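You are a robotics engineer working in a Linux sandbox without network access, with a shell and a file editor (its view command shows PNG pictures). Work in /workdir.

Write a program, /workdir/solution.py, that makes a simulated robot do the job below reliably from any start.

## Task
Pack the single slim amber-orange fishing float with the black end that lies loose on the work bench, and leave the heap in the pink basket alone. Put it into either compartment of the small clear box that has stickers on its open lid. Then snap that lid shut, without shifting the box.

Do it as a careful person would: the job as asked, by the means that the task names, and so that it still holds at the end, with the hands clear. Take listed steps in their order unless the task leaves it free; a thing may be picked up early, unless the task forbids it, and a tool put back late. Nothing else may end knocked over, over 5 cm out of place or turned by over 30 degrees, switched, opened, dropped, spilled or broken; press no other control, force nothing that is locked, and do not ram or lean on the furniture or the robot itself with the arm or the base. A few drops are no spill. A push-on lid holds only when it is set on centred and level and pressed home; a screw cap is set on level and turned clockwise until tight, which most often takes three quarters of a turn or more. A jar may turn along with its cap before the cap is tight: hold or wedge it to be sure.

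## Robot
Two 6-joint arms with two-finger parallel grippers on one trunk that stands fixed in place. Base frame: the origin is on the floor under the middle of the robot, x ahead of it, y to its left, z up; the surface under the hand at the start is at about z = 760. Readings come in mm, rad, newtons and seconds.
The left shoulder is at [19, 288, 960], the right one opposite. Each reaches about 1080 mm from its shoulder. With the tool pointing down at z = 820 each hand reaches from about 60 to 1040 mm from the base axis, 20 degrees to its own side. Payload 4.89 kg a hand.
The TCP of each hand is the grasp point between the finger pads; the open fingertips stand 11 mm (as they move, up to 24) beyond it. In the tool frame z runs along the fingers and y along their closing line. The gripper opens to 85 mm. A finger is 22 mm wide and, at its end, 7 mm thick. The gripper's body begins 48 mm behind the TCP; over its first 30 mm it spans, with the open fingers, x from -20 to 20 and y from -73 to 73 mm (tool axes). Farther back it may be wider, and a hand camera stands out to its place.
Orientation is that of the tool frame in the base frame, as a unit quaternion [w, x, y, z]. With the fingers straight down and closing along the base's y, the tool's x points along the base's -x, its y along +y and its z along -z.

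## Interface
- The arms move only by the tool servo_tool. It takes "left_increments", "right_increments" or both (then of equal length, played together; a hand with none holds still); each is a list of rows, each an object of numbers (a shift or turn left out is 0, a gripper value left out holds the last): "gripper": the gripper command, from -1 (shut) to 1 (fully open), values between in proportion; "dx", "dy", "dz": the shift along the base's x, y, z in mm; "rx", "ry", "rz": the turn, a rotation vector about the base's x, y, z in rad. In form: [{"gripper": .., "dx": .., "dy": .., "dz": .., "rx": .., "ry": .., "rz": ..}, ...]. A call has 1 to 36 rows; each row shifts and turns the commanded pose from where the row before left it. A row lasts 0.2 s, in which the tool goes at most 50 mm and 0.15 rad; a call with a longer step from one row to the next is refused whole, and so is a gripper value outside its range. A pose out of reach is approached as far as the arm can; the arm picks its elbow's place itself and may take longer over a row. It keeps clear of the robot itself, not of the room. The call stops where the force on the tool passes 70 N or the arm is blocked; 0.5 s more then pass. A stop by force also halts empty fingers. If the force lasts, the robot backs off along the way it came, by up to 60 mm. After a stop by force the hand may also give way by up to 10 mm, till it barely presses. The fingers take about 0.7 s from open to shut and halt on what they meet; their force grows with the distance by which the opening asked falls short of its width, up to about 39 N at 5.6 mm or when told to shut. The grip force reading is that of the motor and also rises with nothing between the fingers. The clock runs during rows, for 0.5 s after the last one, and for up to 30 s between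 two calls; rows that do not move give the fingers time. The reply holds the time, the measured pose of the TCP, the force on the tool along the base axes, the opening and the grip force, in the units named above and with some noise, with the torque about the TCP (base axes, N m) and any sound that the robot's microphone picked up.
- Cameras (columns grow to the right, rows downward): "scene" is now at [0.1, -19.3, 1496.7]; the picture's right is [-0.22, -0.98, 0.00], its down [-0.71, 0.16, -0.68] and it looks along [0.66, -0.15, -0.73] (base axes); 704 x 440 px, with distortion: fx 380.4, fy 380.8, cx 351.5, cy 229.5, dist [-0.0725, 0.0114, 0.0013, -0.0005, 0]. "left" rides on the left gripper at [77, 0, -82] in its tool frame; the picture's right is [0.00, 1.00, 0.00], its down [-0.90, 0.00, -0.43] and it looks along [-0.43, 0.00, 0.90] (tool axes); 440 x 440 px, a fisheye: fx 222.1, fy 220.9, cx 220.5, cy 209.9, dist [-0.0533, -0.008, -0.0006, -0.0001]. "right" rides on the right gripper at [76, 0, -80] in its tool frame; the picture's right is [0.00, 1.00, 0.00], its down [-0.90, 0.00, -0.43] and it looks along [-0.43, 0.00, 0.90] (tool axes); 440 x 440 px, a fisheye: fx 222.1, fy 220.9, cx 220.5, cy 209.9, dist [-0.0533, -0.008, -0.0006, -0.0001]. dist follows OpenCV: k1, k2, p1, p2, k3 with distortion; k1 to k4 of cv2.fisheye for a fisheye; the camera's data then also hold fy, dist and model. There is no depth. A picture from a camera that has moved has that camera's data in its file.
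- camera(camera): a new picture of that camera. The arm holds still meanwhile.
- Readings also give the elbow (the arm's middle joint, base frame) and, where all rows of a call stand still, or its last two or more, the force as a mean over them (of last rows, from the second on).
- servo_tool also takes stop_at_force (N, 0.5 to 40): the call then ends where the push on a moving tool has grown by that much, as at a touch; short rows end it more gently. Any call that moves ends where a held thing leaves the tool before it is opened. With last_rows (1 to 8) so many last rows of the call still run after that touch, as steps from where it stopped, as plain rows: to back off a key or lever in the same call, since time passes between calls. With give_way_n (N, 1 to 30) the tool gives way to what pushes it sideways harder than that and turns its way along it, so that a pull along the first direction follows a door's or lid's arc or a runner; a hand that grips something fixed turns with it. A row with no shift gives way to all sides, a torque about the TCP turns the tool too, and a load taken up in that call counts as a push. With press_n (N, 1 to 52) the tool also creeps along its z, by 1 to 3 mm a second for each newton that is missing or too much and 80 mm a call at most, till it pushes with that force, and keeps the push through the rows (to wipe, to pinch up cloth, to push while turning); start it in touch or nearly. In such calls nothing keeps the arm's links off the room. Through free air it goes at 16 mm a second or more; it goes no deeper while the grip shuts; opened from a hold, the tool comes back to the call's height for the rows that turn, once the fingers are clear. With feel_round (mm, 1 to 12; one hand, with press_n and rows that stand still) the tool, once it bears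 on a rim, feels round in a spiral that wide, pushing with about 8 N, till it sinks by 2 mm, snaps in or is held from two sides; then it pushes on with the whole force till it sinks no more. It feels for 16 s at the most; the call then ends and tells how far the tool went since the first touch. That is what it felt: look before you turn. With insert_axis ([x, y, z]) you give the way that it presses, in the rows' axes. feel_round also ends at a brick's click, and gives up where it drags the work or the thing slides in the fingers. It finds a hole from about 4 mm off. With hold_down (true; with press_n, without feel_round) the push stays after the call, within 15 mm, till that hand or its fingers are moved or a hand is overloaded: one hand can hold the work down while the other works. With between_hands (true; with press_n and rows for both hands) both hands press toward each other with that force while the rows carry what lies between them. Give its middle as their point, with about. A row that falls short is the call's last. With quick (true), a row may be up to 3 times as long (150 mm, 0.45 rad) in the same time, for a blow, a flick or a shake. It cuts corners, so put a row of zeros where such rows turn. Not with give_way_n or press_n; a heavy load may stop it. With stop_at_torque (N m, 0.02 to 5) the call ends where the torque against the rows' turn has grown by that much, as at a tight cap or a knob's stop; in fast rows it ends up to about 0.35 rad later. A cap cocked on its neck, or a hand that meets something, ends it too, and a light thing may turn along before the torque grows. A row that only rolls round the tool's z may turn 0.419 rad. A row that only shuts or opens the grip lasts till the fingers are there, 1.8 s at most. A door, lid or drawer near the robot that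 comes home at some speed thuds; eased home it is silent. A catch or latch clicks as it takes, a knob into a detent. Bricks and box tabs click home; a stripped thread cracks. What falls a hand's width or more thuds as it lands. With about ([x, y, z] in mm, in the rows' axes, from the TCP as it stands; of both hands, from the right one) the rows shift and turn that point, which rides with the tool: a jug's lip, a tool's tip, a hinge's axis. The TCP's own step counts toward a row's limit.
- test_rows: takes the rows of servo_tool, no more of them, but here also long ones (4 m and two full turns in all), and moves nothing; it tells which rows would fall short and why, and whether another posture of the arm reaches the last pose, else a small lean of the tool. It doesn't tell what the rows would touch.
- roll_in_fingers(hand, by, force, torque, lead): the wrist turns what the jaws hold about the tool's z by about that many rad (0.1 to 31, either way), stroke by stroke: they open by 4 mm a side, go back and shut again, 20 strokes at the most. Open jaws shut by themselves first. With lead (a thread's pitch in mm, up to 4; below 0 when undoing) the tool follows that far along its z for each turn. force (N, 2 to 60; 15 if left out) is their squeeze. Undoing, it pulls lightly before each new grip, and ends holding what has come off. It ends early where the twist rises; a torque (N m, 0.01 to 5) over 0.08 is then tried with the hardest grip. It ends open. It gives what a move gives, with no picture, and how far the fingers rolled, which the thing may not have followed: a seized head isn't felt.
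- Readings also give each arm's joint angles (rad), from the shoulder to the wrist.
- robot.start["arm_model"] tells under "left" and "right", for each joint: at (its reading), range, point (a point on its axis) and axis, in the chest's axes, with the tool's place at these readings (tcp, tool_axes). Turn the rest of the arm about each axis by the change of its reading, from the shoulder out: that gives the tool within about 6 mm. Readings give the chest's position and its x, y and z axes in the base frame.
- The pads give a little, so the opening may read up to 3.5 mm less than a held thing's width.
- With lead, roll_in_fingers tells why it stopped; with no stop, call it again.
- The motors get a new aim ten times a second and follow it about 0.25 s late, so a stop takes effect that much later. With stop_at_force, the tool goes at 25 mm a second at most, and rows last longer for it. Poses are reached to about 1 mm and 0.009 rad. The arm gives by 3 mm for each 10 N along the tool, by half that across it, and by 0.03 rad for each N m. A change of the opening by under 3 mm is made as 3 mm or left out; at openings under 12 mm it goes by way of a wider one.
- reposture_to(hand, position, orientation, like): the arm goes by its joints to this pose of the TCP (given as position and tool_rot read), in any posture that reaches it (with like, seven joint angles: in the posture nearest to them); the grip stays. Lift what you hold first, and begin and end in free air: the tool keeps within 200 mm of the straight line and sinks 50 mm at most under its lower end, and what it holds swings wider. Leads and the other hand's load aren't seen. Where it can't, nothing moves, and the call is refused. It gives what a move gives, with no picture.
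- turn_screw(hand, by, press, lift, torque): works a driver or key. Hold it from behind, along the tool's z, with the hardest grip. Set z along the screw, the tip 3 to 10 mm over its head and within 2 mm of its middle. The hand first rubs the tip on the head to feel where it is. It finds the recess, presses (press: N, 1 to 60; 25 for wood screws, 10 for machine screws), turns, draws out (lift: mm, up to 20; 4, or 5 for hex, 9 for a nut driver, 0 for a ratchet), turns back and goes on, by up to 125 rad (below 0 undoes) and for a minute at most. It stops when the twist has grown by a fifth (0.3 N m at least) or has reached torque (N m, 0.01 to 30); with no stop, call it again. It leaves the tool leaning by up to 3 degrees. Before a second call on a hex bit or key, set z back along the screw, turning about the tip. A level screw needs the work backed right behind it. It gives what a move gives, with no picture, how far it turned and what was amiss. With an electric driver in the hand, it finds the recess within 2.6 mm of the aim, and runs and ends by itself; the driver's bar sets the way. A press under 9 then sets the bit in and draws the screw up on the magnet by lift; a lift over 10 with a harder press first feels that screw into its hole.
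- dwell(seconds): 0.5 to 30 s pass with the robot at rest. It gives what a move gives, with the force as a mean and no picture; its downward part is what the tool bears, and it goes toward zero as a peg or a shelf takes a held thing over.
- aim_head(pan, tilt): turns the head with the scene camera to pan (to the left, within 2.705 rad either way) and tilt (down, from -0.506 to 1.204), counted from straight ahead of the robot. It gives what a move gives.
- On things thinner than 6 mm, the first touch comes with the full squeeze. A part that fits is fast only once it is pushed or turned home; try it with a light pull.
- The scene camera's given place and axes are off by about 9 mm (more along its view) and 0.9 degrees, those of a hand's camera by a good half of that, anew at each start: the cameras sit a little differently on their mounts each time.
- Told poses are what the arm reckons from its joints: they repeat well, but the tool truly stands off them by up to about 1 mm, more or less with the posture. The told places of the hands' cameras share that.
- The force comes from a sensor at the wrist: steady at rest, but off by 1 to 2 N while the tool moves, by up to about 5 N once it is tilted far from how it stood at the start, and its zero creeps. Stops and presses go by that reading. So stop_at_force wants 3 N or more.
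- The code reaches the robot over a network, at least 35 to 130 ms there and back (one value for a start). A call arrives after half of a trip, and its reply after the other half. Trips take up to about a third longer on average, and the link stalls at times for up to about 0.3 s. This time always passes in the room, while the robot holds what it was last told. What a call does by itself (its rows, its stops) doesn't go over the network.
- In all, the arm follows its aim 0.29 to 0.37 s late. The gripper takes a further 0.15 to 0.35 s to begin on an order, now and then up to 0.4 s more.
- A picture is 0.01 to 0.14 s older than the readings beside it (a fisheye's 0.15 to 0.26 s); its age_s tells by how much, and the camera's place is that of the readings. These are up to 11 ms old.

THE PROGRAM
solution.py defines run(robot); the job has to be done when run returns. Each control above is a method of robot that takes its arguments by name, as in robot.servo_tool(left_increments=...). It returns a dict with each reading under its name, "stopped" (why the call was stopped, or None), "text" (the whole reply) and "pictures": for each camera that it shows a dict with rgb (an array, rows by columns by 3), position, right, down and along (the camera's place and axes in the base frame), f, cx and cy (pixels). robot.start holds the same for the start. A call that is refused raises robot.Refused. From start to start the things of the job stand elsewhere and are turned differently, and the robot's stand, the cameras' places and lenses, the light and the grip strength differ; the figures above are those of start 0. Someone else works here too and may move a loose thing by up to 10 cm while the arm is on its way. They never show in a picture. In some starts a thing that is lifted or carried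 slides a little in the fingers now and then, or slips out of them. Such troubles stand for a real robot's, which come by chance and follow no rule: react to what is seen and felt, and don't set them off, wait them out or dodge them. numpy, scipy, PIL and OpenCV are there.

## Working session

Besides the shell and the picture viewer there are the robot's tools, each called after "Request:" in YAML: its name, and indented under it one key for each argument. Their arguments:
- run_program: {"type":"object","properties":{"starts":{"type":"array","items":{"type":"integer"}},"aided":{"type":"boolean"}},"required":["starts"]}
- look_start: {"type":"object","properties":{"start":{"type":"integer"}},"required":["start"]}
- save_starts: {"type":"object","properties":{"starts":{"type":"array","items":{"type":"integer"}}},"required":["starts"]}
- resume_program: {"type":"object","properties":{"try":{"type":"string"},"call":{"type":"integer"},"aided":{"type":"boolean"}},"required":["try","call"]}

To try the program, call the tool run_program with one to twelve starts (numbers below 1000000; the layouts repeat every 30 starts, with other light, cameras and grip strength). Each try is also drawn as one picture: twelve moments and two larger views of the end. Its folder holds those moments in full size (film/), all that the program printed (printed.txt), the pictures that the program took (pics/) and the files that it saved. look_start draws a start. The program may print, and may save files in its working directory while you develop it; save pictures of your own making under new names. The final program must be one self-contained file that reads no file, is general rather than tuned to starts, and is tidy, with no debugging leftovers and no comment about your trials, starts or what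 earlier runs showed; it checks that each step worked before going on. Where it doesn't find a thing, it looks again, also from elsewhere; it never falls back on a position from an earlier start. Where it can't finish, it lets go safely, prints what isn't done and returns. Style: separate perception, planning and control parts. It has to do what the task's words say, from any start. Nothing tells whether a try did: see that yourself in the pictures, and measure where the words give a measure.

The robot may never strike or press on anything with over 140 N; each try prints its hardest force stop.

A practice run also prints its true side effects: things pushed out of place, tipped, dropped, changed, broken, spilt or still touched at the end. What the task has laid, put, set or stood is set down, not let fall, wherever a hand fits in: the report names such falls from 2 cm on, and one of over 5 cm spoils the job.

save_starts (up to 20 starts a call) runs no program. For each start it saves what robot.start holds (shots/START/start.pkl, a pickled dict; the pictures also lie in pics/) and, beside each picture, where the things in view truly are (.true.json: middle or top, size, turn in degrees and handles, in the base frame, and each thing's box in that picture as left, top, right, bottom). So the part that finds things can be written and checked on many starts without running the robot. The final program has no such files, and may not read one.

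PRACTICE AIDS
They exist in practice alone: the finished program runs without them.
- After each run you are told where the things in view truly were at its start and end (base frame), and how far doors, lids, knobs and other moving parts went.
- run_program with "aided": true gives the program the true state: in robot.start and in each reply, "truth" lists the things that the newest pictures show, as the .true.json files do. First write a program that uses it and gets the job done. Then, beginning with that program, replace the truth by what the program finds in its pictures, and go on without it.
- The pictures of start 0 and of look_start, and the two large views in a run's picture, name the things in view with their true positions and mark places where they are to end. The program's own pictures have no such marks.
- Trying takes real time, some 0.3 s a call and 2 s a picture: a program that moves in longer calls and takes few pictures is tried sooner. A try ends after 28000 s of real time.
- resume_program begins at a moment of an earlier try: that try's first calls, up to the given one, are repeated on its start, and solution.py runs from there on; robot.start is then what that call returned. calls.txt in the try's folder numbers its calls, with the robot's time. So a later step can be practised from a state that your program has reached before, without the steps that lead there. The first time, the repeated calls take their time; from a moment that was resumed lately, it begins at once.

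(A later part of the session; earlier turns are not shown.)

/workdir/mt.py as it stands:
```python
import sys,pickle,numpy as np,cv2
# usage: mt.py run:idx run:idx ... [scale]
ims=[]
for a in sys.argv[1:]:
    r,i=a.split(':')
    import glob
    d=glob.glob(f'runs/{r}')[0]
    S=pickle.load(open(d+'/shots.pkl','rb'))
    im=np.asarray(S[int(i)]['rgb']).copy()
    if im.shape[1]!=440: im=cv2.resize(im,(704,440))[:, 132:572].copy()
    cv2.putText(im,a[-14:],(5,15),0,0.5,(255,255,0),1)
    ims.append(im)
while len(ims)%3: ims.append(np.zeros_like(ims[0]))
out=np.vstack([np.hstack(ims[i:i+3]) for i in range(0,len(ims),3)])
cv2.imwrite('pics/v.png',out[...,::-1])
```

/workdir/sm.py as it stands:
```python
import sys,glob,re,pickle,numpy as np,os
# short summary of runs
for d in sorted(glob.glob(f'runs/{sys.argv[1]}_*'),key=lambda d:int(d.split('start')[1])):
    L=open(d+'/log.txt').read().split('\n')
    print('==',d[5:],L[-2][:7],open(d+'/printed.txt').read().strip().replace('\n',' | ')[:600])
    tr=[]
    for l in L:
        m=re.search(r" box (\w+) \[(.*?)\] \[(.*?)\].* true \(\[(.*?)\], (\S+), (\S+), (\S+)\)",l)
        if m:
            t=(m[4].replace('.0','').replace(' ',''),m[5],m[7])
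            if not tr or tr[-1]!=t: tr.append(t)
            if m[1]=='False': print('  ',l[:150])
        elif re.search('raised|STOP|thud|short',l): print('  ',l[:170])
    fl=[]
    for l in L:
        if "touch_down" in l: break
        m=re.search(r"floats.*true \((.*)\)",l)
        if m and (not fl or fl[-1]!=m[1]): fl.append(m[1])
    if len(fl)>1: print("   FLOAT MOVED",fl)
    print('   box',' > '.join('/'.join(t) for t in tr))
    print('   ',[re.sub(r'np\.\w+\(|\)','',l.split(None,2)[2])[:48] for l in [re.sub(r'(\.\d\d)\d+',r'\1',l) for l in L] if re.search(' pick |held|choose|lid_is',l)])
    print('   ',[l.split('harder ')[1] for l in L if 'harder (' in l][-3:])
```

Request:
run_program:
  starts: [14,15,16,18,19,40,34,47]
  aided: true

```text
start 14: the program ran to its end; ended at 141 s after 73 calls; force stops 0; side effects: none; picture: runs/010_start14/film.png
truly, at the start (base frame, mm): amber float middle [630.0, 184.0, 765.0], turned 94.0 degrees; labelled sorting box middle [528.0, 16.0, 775.0], turned -169.0 degrees; labelled sorting box lid middle [542.0, -56.0, 827.0], turned to 120.1 degrees (shut 0.0, open 182.0); white bottle cap middle [790.0, -400.0, 766.0], turned -90.0 degrees; orange float middle [885.0, -83.0, 822.0], turned 4.0 degrees; lime barrel float middle [909.0, -108.0, 817.0], turned 79.0 degrees; pink float middle [903.0, -62.0, 815.0], turned 39.0 degrees; knotted bead bag middle [973.0, 398.0, 856.0], turned -93.0 degrees; mobile phone middle [736.0, -506.0, 764.0], turned -84.0 degrees; wooden float middle [918.0, -73.0, 822.0], turned 36.0 degrees; wooden float middle [902.0, -37.0, 822.0], turned 54.0 degrees; wooden float middle [936.0, -133.0, 818.0], turned 53.0 degrees; small lime float middle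 [928.0, -83.0, 829.0], turned 64.0 degrees; orange float middle [901.0, -20.0, 822.0], turned 32.0 degrees; orange float middle [936.0, -118.0, 813.0], turned 27.0 degrees; maroon bead bag middle [968.0, 462.0, 853.0], turned -93.0 degrees
truly, at the end (base frame, mm): amber float middle [557.0, 32.0, 768.0], turned -78.0 degrees; labelled sorting box middle [529.0, 20.0, 775.0], turned -168.0 degrees; labelled sorting box lid middle [530.0, 19.0, 796.0], turned to -0.0 degrees (shut 0.0, open 182.0)
truly, parts that move: labelled sorting box lid turns from 0 (shut) to 182 (open) degrees: 120.1 at the start, -0 to 120.1 on the way, -0 at the end
Done: the float is in the box and the lid is snapped shut.

start 15: the program ran to its end; ended at 146 s after 73 calls; force stops 0; side effects: none; picture: runs/010_start15/film.png
truly, at the start (base frame, mm): amber float middle [664.0, 131.0, 765.0], turned 0.0 degrees; labelled sorting box middle [678.0, -154.0, 775.0], turned 143.0 degrees; labelled sorting box lid middle [634.0, -213.0, 827.0], turned to 120.1 degrees (shut 0.0, open 182.0); mobile phone middle [736.0, -506.0, 764.0], turned -84.0 degrees; white bottle cap middle [790.0, -400.0, 766.0], turned -90.0 degrees; swivel box lid middle [866.0, -548.0, 800.0], turned to -0.0 degrees (shut 0.0, open 182.0); pliers handle middle [882.0, -407.0, 765.0], turned to 0.0 degrees (shut 0.0, open 28.0); swivel bag middle [865.0, -504.0, 774.0], turned 5.0 degrees; flat-nosed pliers middle [882.0, -421.0, 764.0], turned -90.0 degrees; wooden float middle [906.0, 15.0, 819.0], turned -28.0 degrees; steel rod middle [888.0, -381.0, 762.0], turned -87.0 degrees; wooden float middle [902.0, -37.0, 822.0], turned 54.0 degrees; swivel box middle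 [866.0, -548.0, 777.0], turned -87.0 degrees; small lime float middle [924.0, 22.0, 819.0], turned 79.0 degrees; pink float middle [919.0, -22.0, 819.0], turned -50.0 degrees; wooden float middle [917.0, -2.0, 818.0], turned 149.0 degrees
truly, at the end (base frame, mm): amber float middle [709.0, -163.0, 768.0], turned -126.0 degrees; labelled sorting box middle [681.0, -153.0, 775.0], turned 144.0 degrees; labelled sorting box lid middle [681.0, -153.0, 796.0], turned to -0.0 degrees (shut 0.0, open 182.0); wooden float middle [846.0, -124.0, 821.0], turned -79.0 degrees; wooden float middle [840.0, -34.0, 819.0], turned 90.0 degrees; orange float middle [868.0, -132.0, 815.0], turned -41.0 degrees; large lime float middle [866.0, -65.0, 820.0], turned -97.0 degrees; orange float middle [885.0, -83.0, 822.0], turned 4.0 degrees; small lime float middle [882.0, -86.0, 810.0], turned -6.0 degrees; pink float middle [874.0, -97.0, 809.0], turned 170.0 degrees; red and navy float middle [857.0, -14.0, 818.0], turned -163.0 degrees; orange float middle [885.0, -132.0, 810.0], turned -71.0 degrees; wooden float middle [879.0, -54.0, 815.0], turned 81.0 degrees; orange float middle [892.0, -117.0, 814.0], turned -77.0 degrees; wooden float middle [883.0, -161.0, 810.0], turned 172.0 degrees; large lime float middle [876.0, 2.0, 827.0], turned 6.0 degrees
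truly, parts that move: labelled sorting box lid turns from 0 (shut) to 182 (open) degrees: 120.1 at the start, -0 to 120.1 on the way, -0 at the end; swivel box lid turns from 0 (shut) to 182 (open) degrees: -0 at the start, -0 to -0 on the way, -0 at the end; pliers handle turns from 0 (shut) to 28 (open) degrees: 0 at the start, 0 to 0 on the way, 0 at the end
Done: the float is in the box and the lid is snapped shut.

start 16: the program ran to its end; ended at 136 s after 71 calls; force stops 0; side effects: none; picture: runs/010_start16/film.png
truly, at the start (base frame, mm): amber float middle [608.0, -22.0, 765.0], turned -97.0 degrees; labelled sorting box middle [484.0, 98.0, 775.0], turned -85.0 degrees; labelled sorting box lid middle [558.0, 104.0, 827.0], turned to 120.1 degrees (shut 0.0, open 182.0); wooden float middle [790.0, -34.0, 819.0], turned 90.0 degrees; pink float middle [853.0, -62.0, 815.0], turned 39.0 degrees; wooden float middle [852.0, -37.0, 822.0], turned 54.0 degrees; lime barrel float middle [859.0, -108.0, 817.0], turned 79.0 degrees; wooden float middle [868.0, -73.0, 822.0], turned 36.0 degrees; small lime float middle [878.0, -82.0, 829.0], turned 64.0 degrees; pink float middle [869.0, -22.0, 819.0], turned -50.0 degrees; wooden float middle [878.0, -52.0, 823.0], turned -85.0 degrees; pink basket middle [889.0, -61.0, 842.0], turned -86.0 degrees; wooden float middle [867.0, -2.0, 818.0], turned 149.0 degrees; wooden float middle [886.0, -133.0, 818.0], turned 53.0 degrees; orange float middle [886.0, -118.0, 813.0], turned 27.0 degrees; small lime float middle [874.0, 22.0, 819.0], turned 79.0 degrees
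truly, at the end (base frame, mm): amber float middle [473.0, 127.0, 768.0], turned -175.0 degrees; labelled sorting box middle [483.0, 98.0, 775.0], turned -84.0 degrees; labelled sorting box lid middle [483.0, 98.0, 796.0], turned to -0.0 degrees (shut 0.0, open 182.0); small lime float middle [793.0, 12.0, 817.0], turned 72.0 degrees; wooden float middle [790.0, -34.0, 819.0], turned 90.0 degrees; orange float middle [791.0, -17.0, 812.0], turned 112.0 degrees; pink float middle [793.0, -8.0, 799.0], turned -93.0 degrees; large lime float middle [826.0, 2.0, 827.0], turned 6.0 degrees; red and navy float middle [800.0, -65.0, 814.0], turned -117.0 degrees; large lime float middle [816.0, -65.0, 820.0], turned -97.0 degrees; orange float middle [851.0, -20.0, 822.0], turned 32.0 degrees; wooden float middle [856.0, 15.0, 819.0], turned -28.0 degrees; wooden float middle [852.0, -37.0, 822.0], turned 54.0 degrees; pink float middle [853.0, -62.0, 815.0], turned 39.0 degrees; pink float middle [869.0, -22.0, 819.0], turned -50.0 degrees; small lime float middle [874.0, 22.0, 819.0], turned 79.0 degrees
truly, parts that move: labelled sorting box lid turns from 0 (shut) to 182 (open) degrees: 120.1 at the start, -0 to 120.1 on the way, -0 at the end
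Done: the float is in the box and the lid is snapped shut.

start 18: the program ran to its end; ended at 138 s after 72 calls; force stops 0; side effects: none; picture: runs/010_start18/film.png
truly, at the start (base frame, mm): amber float middle [782.0, 77.0, 765.0], turned -165.0 degrees; labelled sorting box middle [512.0, -155.0, 775.0], turned -118.0 degrees; labelled sorting box lid middle [577.0, -189.0, 827.0], turned to 120.1 degrees (shut 0.0, open 182.0); white bottle cap middle [790.0, -450.0, 766.0], turned -90.0 degrees; mobile phone middle [736.0, -556.0, 764.0], turned -84.0 degrees; pliers handle middle [882.0, -457.0, 765.0], turned to 0.0 degrees (shut 0.0, open 28.0); swivel box lid middle [866.0, -598.0, 800.0], turned to -0.0 degrees (shut 0.0, open 182.0); flat-nosed pliers middle [882.0, -471.0, 764.0], turned -90.0 degrees; steel rod middle [888.0, -431.0, 762.0], turned -87.0 degrees; swivel bag middle [865.0, -554.0, 774.0], turned 5.0 degrees; swivel box middle [866.0, -598.0, 777.0], turned -87.0 degrees; knotted bead bag middle [973.0, 349.0, 856.0], turned -93.0 degrees; wooden float middle [906.0, -35.0, 819.0], turned -28.0 degrees; swivel bag middle [873.0, -642.0, 775.0], turned -2.0 degrees
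truly, at the end (base frame, mm): amber float middle [521.0, -124.0, 768.0], turned 151.0 degrees; labelled sorting box middle [511.0, -154.0, 775.0], turned -118.0 degrees; labelled sorting box lid middle [511.0, -154.0, 796.0], turned to -0.0 degrees (shut 0.0, open 182.0); wooden float middle [846.0, -174.0, 821.0], turned -79.0 degrees; wooden float middle [851.0, -152.0, 820.0], turned -63.0 degrees; lime barrel float middle [849.0, -128.0, 822.0], turned -47.0 degrees; lime barrel float middle [851.0, -179.0, 808.0], turned -81.0 degrees; wooden float middle [840.0, -84.0, 819.0], turned 90.0 degrees; orange float middle [849.0, -152.0, 807.0], turned -85.0 degrees; red and navy float middle [850.0, -115.0, 814.0], turned -117.0 degrees; small lime float middle [860.0, -138.0, 814.0], turned -19.0 degrees; small lime float middle [859.0, -200.0, 818.0], turned 130.0 degrees; orange float middle [853.0, -119.0, 799.0], turned -47.0 degrees; orange float middle [841.0, -66.0, 812.0], turned 112.0 degrees; orange float middle [859.0, -188.0, 801.0], turned -103.0 degrees; orange float middle [868.0, -181.0, 815.0], turned -41.0 degrees
truly, parts that move: labelled sorting box lid turns from 0 (shut) to 182 (open) degrees: 120.1 at the start, 0 to 120.1 on the way, -0 at the end; pliers handle turns from 0 (shut) to 28 (open) degrees: 0 at the start, 0 to 0 on the way, 0 at the end; swivel box lid turns from 0 (shut) to 182 (open) degrees: -0 at the start, -0 to -0 on the way, -0 at the end
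Done: the float is in the box and the lid is snapped shut.

start 19: the program ran to its end; ended at 142 s after 74 calls; force stops 0; side effects: none; picture: runs/010_start19/film.png
truly, at the start (base frame, mm): amber float middle [481.0, -32.0, 765.0], turned 17.0 degrees; labelled sorting box middle [624.0, -92.0, 775.0], turned -169.0 degrees; labelled sorting box lid middle [638.0, -165.0, 827.0], turned to 120.1 degrees (shut 0.0, open 182.0); mobile phone middle [686.0, -506.0, 764.0], turned -84.0 degrees; white bottle cap middle [740.0, -400.0, 766.0], turned -90.0 degrees; swivel box lid middle [816.0, -548.0, 800.0], turned to -0.0 degrees (shut 0.0, open 182.0); swivel bag middle [815.0, -504.0, 774.0], turned 5.0 degrees; pliers handle middle [832.0, -407.0, 765.0], turned to 0.0 degrees (shut 0.0, open 28.0); flat-nosed pliers middle [832.0, -421.0, 764.0], turned -90.0 degrees; steel rod middle [838.0, -381.0, 762.0], turned -87.0 degrees; swivel box middle [816.0, -548.0, 777.0], turned -87.0 degrees; swivel bag middle [823.0, -592.0, 775.0], turned -2.0 degrees; wooden float middle [856.0, 15.0, 819.0], turned -28.0 degrees; orange float middle [851.0, -20.0, 822.0], turned 32.0 degrees; red jar lid middle [700.0, -720.0, 767.0], turned -90.0 degrees; wooden float middle [852.0, -37.0, 822.0], turned 54.0 degrees
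truly, at the end (base frame, mm): amber float middle [654.0, -85.0, 768.0], turned -81.0 degrees; labelled sorting box middle [624.0, -92.0, 775.0], turned -170.0 degrees; labelled sorting box lid middle [624.0, -92.0, 796.0], turned to -0.0 degrees (shut 0.0, open 182.0); large lime float middle [826.0, 2.0, 827.0], turned 6.0 degrees; pink float middle [853.0, -62.0, 815.0], turned 39.0 degrees; wooden float middle [852.0, -37.0, 822.0], turned 54.0 degrees; orange float middle [851.0, -20.0, 822.0], turned 32.0 degrees; lime barrel float middle [859.0, -108.0, 817.0], turned 79.0 degrees; pink float middle [846.0, -20.0, 811.0], turned -58.0 degrees; wooden float middle [868.0, -73.0, 822.0], turned 36.0 degrees; small lime float middle [878.0, -82.0, 829.0], turned 64.0 degrees; red and navy float middle [858.0, -139.0, 810.0], turned -58.0 degrees; red and navy float middle [867.0, -45.0, 815.0], turned 23.0 degrees; pink float middle [858.0, -95.0, 811.0], turned 177.0 degrees; pink basket middle [889.0, -61.0, 842.0], turned -86.0 degrees; pink float middle [869.0, -22.0, 819.0], turned -50.0 degrees
truly, parts that move: labelled sorting box lid turns from 0 (shut) to 182 (open) degrees: 120.1 at the start, -0 to 120.1 on the way, -0 at the end; swivel box lid turns from 0 (shut) to 182 (open) degrees: -0 at the start, -0 to -0 on the way, -0 at the end; pliers handle turns from 0 (shut) to 28 (open) degrees: 0 at the start, 0 to 0 on the way, 0 at the end
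Done: the float is in the box and the lid is snapped shut.

start 40: the program ran to its end; ended at 190 s after 109 calls; force stops 0; side effects: none; picture: runs/010_start40/film.png
truly, at the start (base frame, mm): amber float middle [827.0, 184.0, 765.0], turned -147.0 degrees; labelled sorting box middle [591.0, 125.0, 775.0], turned -125.0 degrees; labelled sorting box lid middle [651.0, 83.0, 827.0], turned to 120.1 degrees (shut 0.0, open 182.0)
truly, at the end (base frame, mm): amber float middle [604.0, 149.0, 768.0], turned -35.0 degrees; labelled sorting box middle [590.0, 125.0, 775.0], turned -126.0 degrees; labelled sorting box lid middle [590.0, 125.0, 796.0], turned to -0.0 degrees (shut 0.0, open 182.0); wooden float middle [890.0, 16.0, 819.0], turned 90.0 degrees; large lime float middle [926.0, 52.0, 827.0], turned 6.0 degrees; lime barrel float middle [899.0, -28.0, 822.0], turned -47.0 degrees; wooden float middle [901.0, -52.0, 820.0], turned -63.0 degrees; wooden float middle [896.0, -74.0, 821.0], turned -79.0 degrees; pink float middle [946.0, 30.0, 811.0], turned -58.0 degrees; orange float middle [935.0, -33.0, 822.0], turned 4.0 degrees; wooden float middle [952.0, 13.0, 822.0], turned 54.0 degrees; pink float middle [953.0, -12.0, 815.0], turned 39.0 degrees; orange float middle [942.0, -67.0, 814.0], turned -77.0 degrees; small lime float middle [992.0, 74.0, 821.0], turned -32.0 degrees; wooden float middle [978.0, -2.0, 823.0], turned -85.0 degrees; lime barrel float middle [959.0, -59.0, 817.0], turned 79.0 degrees
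truly, parts that move: labelled sorting box lid turns from 0 (shut) to 182 (open) degrees: 120.1 at the start, -0 to 120.3 on the way, -0 at the end
Trying again: the lid is not where it was.
Trying again: the lid is not where it was.
Trying again: the lid is not where it was.
Trying again: the lid is not where it was.
Trying again: the lid is not where it was.
Not done: the lid is not snapped shut (too many attempts).

start 34: the program ran to its end; ended at 144 s after 74 calls; force stops 0; side effects: none; picture: runs/010_start34/film.png
truly, at the start (base frame, mm): amber float middle [503.0, -45.0, 765.0], turned -51.0 degrees; labelled sorting box middle [556.0, 67.0, 775.0], turned 36.0 degrees; labelled sorting box lid middle [513.0, 127.0, 827.0], turned to 120.1 degrees (shut 0.0, open 182.0)
truly, at the end (base frame, mm): amber float middle [538.0, 42.0, 768.0], turned 127.0 degrees; labelled sorting box middle [556.0, 66.0, 775.0], turned 37.0 degrees; labelled sorting box lid middle [556.0, 66.0, 796.0], turned to -0.0 degrees (shut 0.0, open 182.0); small lime float middle [893.0, 12.0, 817.0], turned 72.0 degrees; orange float middle [891.0, -17.0, 812.0], turned 112.0 degrees; wooden float middle [890.0, -34.0, 819.0], turned 90.0 degrees; pink float middle [893.0, -8.0, 799.0], turned -93.0 degrees; large lime float middle [926.0, 2.0, 827.0], turned 6.0 degrees; lime barrel float middle [899.0, -78.0, 822.0], turned -47.0 degrees; red and navy float middle [900.0, -65.0, 814.0], turned -117.0 degrees; large lime float middle [916.0, -65.0, 820.0], turned -97.0 degrees; wooden float middle [901.0, -102.0, 820.0], turned -63.0 degrees; orange float middle [899.0, -102.0, 807.0], turned -85.0 degrees; wooden float middle [896.0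, -124.0, 821.0], turned -79.0 degrees; orange float middle [951.0, -20.0, 822.0], turned 32.0 degrees; wooden float middle [952.0, -37.0, 822.0], turned 54.0 degrees
truly, parts that move: labelled sorting box lid turns from 0 (shut) to 182 (open) degrees: 120.1 at the start, -0 to 120.1 on the way, -0 at the end
Done: the float is in the box and the lid is snapped shut.

start 47: the program ran to its end; ended at 172 s after 83 calls; force stops 0; side effects: none; picture: runs/010_start47/film.png
truly, at the start (base frame, mm): amber float middle [639.0, 175.0, 765.0], turned 159.0 degrees; labelled sorting box middle [522.0, 87.0, 775.0], turned -14.0 degrees; labelled sorting box lid middle [540.0, 159.0, 827.0], turned to 120.1 degrees (shut 0.0, open 182.0)
truly, at the end (base frame, mm): amber float middle [490.0, 81.0, 768.0], turned -104.0 degrees; labelled sorting box middle [521.0, 85.0, 775.0], turned -14.0 degrees; labelled sorting box lid middle [521.0, 85.0, 796.0], turned to -0.0 degrees (shut 0.0, open 182.0); wooden float middle [840.0, -34.0, 819.0], turned 90.0 degrees; small lime float middle [924.0, 22.0, 819.0], turned 79.0 degrees; wooden float middle [917.0, -2.0, 818.0], turned 149.0 degrees; small lime float middle [942.0, 24.0, 821.0], turned -32.0 degrees; wooden float middle [928.0, -52.0, 823.0], turned -85.0 degrees; pink basket middle [939.0, -61.0, 842.0], turned -86.0 degrees; small lime float middle [928.0, -83.0, 829.0], turned 64.0 degrees; red and navy float middle [957.0, 3.0, 814.0], turned -169.0 degrees; pink float middle [965.0, -7.0, 811.0], turned 33.0 degrees; pink float middle [976.0, 15.0, 815.0], turned -68.0 degrees; red and navy float middle [972.0, -26.0, 819.0], turned 30.0 degrees; large lime float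 middle [951.0, -89.0, 819.0], turned -109.0 degrees
truly, parts that move: labelled sorting box lid turns from 0 (shut) to 182 (open) degrees: 120.1 at the start, -0 to 125.1 on the way, -0 at the end
Done: the float is in the box and the lid is snapped shut.
```

```bash
cd /workdir && python3 sm.py 010 | cut -c1-210; sed -n '/choose_pinch/,$p' runs/010_start40/log.txt | cut -c1-150 | grep -v press_h | head -30; echo; grep -v press_h runs/010_start47/log.txt | cut -c1-150 | sed -n 9,40p
```

```text
== 010_start14  139.9  Done: the float is in the box and the lid is snapped shut.
   box 528,16,775/-169.0/120.1 > 530,20,775/-168.0/50.5
    ['pick (0, 30.0, 0.0, 9.2', 'held -0.07', 'held 2.67', 'choose_pinch Pinch(corner=1, facing=1, lean=0, u', 'lid_is_shut (np.True_, (1.46, True, True']
    ['(799.7, 14.1)', '(799.0, 16.2)', '(796.7, 13.0)']
== 010_start15  144.7  Done: the float is in the box and the lid is snapped shut.
   box 678,-154,775/143.0/120.1 > 681,-153,775/144.0/50.3
    ['pick (0, 30.0, 0.0, 9.2', 'held -0.73', 'held -1.61', 'choose_pinch Pinch(corner=1, facing=1, lean=0, u', 'lid_is_shut (np.True_, (0.58, True, True']
    ['(800.5, 10.7)', '(800.2, 12.4)', '(797.9, 11.2)']
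== 010_start16  134.6  Done: the float is in the box and the lid is snapped shut.
   box 484,98,775/-85.0/120.1 > 483,99,775/-84.0/50.3
    ['pick (0, 30.0, 0.2, 9.2', 'held -0.43', 'held -1.05', 'choose_pinch Pinch(corner=1, facing=1, lean=0, u', 'lid_is_shut (np.True_, (0.69, True, True']
    ['(799.9, 13.2)', '(799.4, 15.2)', '(797.3, 12.8)']
== 010_start18  136.5  Done: the float is in the box and the lid is snapped shut.
   box 512,-155,775/-118.0/120.1 > 510,-154,775/-118.0/49.8
    ['pick (-0.17, 30.0, 1.4, 9.1', 'held 3.60', 'held 5.25', 'choose_pinch Pinch(corner=1, facing=1, lean=0, u', 'lid_is_shut (np.True_, (1.39, True, True']
    ['(799.8, 15.5)', '(799.5, 17.9)', '(797.2, 15.1)']
== 010_start19  140.6  Done: the float is in the box and the lid is snapped shut.
   box 624,-92,775/-169.0/120.1 > 624,-92,775/-170.0/49.0
    ['pick (0, 30.0, 0.0, 9.2', 'held -0.93', 'held -0.59', 'choose_pinch Pinch(corner=-1, facing=1, lean=0, ', 'lid_is_shut (np.True_, (1.42, True, True']
    ['(799.9, 18.6)', '(799.7, 20.3)', '(797.6, 17.6)']
== 010_start34  142.7  Done: the float is in the box and the lid is snapped shut.
   box 556,67,775/36.0/120.1 > 556,66,775/37.0/49.2
    ['pick (0, 30.0, 0.1, 9.2', 'held -0.50', 'held -0.65', 'choose_pinch Pinch(corner=1, facing=1, lean=0, u', 'lid_is_shut (np.True_, (1.03, True, True']
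    ['(799.4, 16.5)', '(799.2, 18.2)', '(796.6, 16.2)']
== 010_start40  188.6  Trying again: the lid is not where it was. | Trying again: the lid is not where it was. | Trying again: the lid is not where it was. | Trying again: the lid is not where it was. | Trying 
    152.4 #19 box False [15.0, 70.0, 0.0, 1.5] [590.2, 124.7, 759.8, -126.0, 0.0] st -0.01 true ([590.0, 125.0, 775.0], -126.0, 0, -0.0)
    161.4 #21 box False [12.0, 71.0, 0.0, 2.5] [590.3, 124.7, 759.7, -125.9, 0.0] st -0.06 true ([590.0, 125.0, 775.0], -126.0, 0, -0.0)
    170.6 #23 box False [13.0, 71.0, 0.0, 0.5] [590.2, 124.8, 759.7, -125.9, 0.0] st -0.06 true ([590.0, 125.0, 775.0], -126.0, 0, -0.0)
    179.4 #25 box False [9.0, 71.0, 0.0, 0.6] [590.2, 124.8, 759.6, -125.9, 0.0] st -0.05 true ([590.0, 125.0, 775.0], -126.0, 0, -0.0)
    188.6 #27 box False [14.0, 70.0, 0.0, 0.5] [590.2, 124.9, 759.5, -125.9, 0.1] st -0.05 true ([590.0, 125.0, 775.0], -126.0, 0, -0.0)
   box 591,125,775/-125.0/120.1 > 590,126,775/-126.0/49.9 > 590,125,775/-126.0/-0.0
    ['pick (0, 30.0, 0.0, 9.3', 'held 0.37', 'held -0.61', 'choose_pinch Pinch(corner=-1, facing=1, lean=-0.', 'lid_is_shut (False, (0.96, True, False']
    ['(800.0, 7.8)', '(799.8, 9.6)', '(797.0, 7.9)']
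== 010_start47  170.8  Done: the float is in the box and the lid is snapped shut.
   box 522,87,775/-14.0/120.1 > 522,87,775/-14.0/125.1 > 521,85,775/-14.0/49.4
    ['pick (0.5, 30.0, 6.6, 9.3', 'held -6.54', 'held -5.80', 'choose_pinch Pinch(corner=1, facing=1, lean=0, u', 'lid_is_shut (np.True_, (1.47, True, True']
    ['(799.7, 12.2)', '(799.3, 14.5)', '(797.1, 12.2)']
  78.6 #12 choose_pinch Pinch(corner=-1, facing=1, lean=-0.25, until=np.float64(0.8726646259971648))
  89.2 #13 box True [131.0, 137.0, 137.0, 3.1] [591.0, 124.5, 760.2, -125.6, 119.9] st 0.0 true ([591.0, 125.0, 775.0], -125.0, 0, 120.1)
  91.2 #14 box True [106.0, 137.0, 137.0, 0.5] [590.9, 124.5, 760.3, -125.5, 120.0] st 0.0 true ([591.0, 125.0, 775.0], -125.0, 0, 120.1)
 109.4 #15 box True [130.0, 137.0, 137.0, 2.0] [590.5, 125.2, 759.8, -126.1, 50.0] st 0.0 true ([590.0, 126.0, 775.0], -126.0, 0, 49.9)
 109.4 #15 turn_lid 
 115.5 #16 box True [38.0, 71.0, 29.0, 0.5] [590.3, 125.1, 759.9, -126.1, 50.0] st -0.27 true ([590.0, 126.0, 775.0], -126.0, 0, 49.9)
 133.0 #16 heard click
 145.7 #17 lid_is_shut (False, (np.float64(0.9635391411048886), True, False))
 147.3 #18 box True [52.0, 79.0, 0.0, 0.3] [590.2, 124.7, 759.8, -126.0, 0.0] st 0.6 true ([590.0, 125.0, 775.0], -126.0, 0, -0.0)
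 152.4 #19 box False [15.0, 70.0, 0.0, 1.5] [590.2, 124.7, 759.8, -126.0, 0.0] st -0.01 true ([590.0, 125.0, 775.0], -126.0, 0, -0.0)
 156.3 #20 box True [53.0, 79.0, 0.0, 0.4] [590.3, 124.7, 759.7, -125.9, 0.0] st 0.6 true ([590.0, 125.0, 775.0], -126.0, 0, -0.0)
 161.4 #21 box False [12.0, 71.0, 0.0, 2.5] [590.3, 124.7, 759.7, -125.9, 0.0] st -0.06 true ([590.0, 125.0, 775.0], -126.0, 0, -0.0)
 165.3 #22 box True [56.0, 79.0, 0.0, 0.2] [590.2, 124.8, 759.7, -125.9, 0.0] st 0.56 true ([590.0, 125.0, 775.0], -126.0, 0, -0.0)
 170.6 #23 box False [13.0, 71.0, 0.0, 0.5] [590.2, 124.8, 759.7, -125.9, 0.0] st -0.06 true ([590.0, 125.0, 775.0], -126.0, 0, -0.0)
 174.3 #24 box True [53.0, 79.0, 0.0, 0.3] [590.2, 124.8, 759.6, -125.9, 0.0] st 0.6 true ([590.0, 125.0, 775.0], -126.0, 0, -0.0)
 179.4 #25 box False [9.0, 71.0, 0.0, 0.6] [590.2, 124.8, 759.6, -125.9, 0.0] st -0.05 true ([590.0, 125.0, 775.0], -126.0, 0, -0.0)
 183.3 #26 box True [54.0, 79.0, 0.0, 0.2] [590.2, 124.9, 759.5, -125.9, 0.1] st 0.58 true ([590.0, 125.0, 775.0], -126.0, 0, -0.0)
 188.6 #27 box False [14.0, 70.0, 0.0, 0.5] [590.2, 124.9, 759.5, -125.9, 0.1] st -0.05 true ([590.0, 125.0, 775.0], -126.0, 0, -0.0)

  41.6 #7 floats [] true ([639.0, 175.0, 765.0], 159.0)
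  45.8 #8 floats [([645.8, 172.5], 177)] true ([639.0, 175.0, 765.0], 159.0)
  52.2 #9 floats [([639.7, 174.9], 159)] true ([639.0, 175.0, 765.0], 159.0)
  52.2 #9 use left
  61.2 #10 floats [([639.8, 174.6], 159)] true ([639.0, 175.0, 765.0], 159.0)
  67.6 #10 touch_down [633.7 177.5 766. ]
  70.9 #10 pick (0.5, 30.0, 6.6, 9.3)
  70.9 #11 held -6.541896869244936
  80.1 #12 held -5.80297565374211
  80.1 #12 box True [54.0, 54.0, 54.0, 0.1] [522.5, 87.3, 759.9, -14.3, 119.3] st 0.0 true ([522.0, 87.0, 775.0], -14.0, 0, 120.1)
  88.0 #12 touch_down [489.7  80.9 770.3]
  91.9 #12 deliver 
  96.6 #13 floats [([491.8, 86.2], -104)] true ([491.0, 85.0, 768.0], -104.0)
  98.8 #14 floats [([490.6, 86.9], -103)] true ([491.0, 85.0, 768.0], -104.0)
  98.8 #14 with_height [491.7  85.7 768.6]
  98.8 #14 use left
 102.9 #15 box True [137.0, 137.0, 137.0, 2.0] [522.4, 87.1, 759.9, -14.4, 124.1] st 0.94 true ([522.0, 87.0, 775.0], -14.0, 0, 125.1)
 102.9 #15 choose_pinch Pinch(corner=1, facing=1, lean=0, until=np.float64(0.8726646259971648))
 109.8 #16 box True [121.0, 137.0, 137.0, 5.8] [522.4, 87.3, 759.0, -14.4, 124.6] st 0.0 true ([522.0, 87.0, 775.0], -14.0, 0, 125.1)
 112.0 #17 box True [119.0, 137.0, 137.0, 3.4] [522.2, 87.0, 759.2, -14.4, 125.0] st 0.0 true ([522.0, 87.0, 775.0], -14.0, 0, 125.1)
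 131.3 #18 box True [107.0, 137.0, 137.0, 0.4] [521.5, 85.5, 759.1, -13.5, 49.3] st 0.0 true ([521.0, 85.0, 775.0], -14.0, 0, 49.4)
 131.3 #18 turn_lid 
 137.6 #19 box True [65.0, 71.0, 25.0, 1.0] [521.2, 85.2, 759.3, -13.5, 49.3] st 0.25 true ([521.0, 85.0, 775.0], -14.0, 0, 49.4)
 157.6 #19 heard click
 170.8 #20 lid_is_shut (np.True_, (np.float64(1.4768913798293397), True, True))
```

```bash
cd /workdir && cat t6.py | head -40; python3 mt.py 010_start40:17 010_start40:19 010_start47:12
```

```text
import pickle,time,sys
exec(open('src/a_model.py').read()+open('src/b_perc.py').read()+open('src/c_plan.py').read())
from t2 import truth
for s in range(20):
    d=pickle.load(open(f'shots/{s}/start.pkl','rb'));T=truth(s)
    v=View(d['pictures']['scene']);K=find_basket(v);B0=search_boxes(v,WORK_AREA,2.5)[0]
    f=T['amber float'];b=T['labelled sorting box']
    box=Box(*b['centre'][:2],760,np.radians(b['yaw']),LID_OPEN);K=K+(box.origin-B0.origin)[:2]
    th=Float(np.array([*f['centre'][:2],764.6]),np.radians(f['yaw']));O=Obstacles(box,K)
    for side in SIDES:
        t=time.time();R=Reach(d,side);g=plan_grasp(R,O,th);out=[s,side[0]]
        if s==0:
            w,x,y,z=d[side+'_tool_rot'];print(vars(R),R.posture([Pose(np.array(d[side+'_position']),Rotation.from_quat([x,y,z,w]).as_matrix())]),d[side+'_joint angles'])
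        if g:
            sp=plan_spots(R,O,g.lean,g.offset); out+=['g',g.lean,g.gap,round(g.cost,1),'spot',sp[:1]]
            if sp:
                c=plan_carry(R,O,g.lift[-1],over(setting_pose(box,sp[0],g.lean,g.offset))); out+=['carry',len(c),round(max(p.position[2] for p in c))]
        P=plan_pinches(R,O); out+=['pinch',len(P)]+[(round(c,1),p.corner,p.facing,p.lean,round(np.degrees(p.until))) for c,p in P[:1]]
        out+=['push',plan_push(R,Obstacles(replace(box,lid=0.9),K),0),round(time.time()-t,1)]
        print(*out)
```

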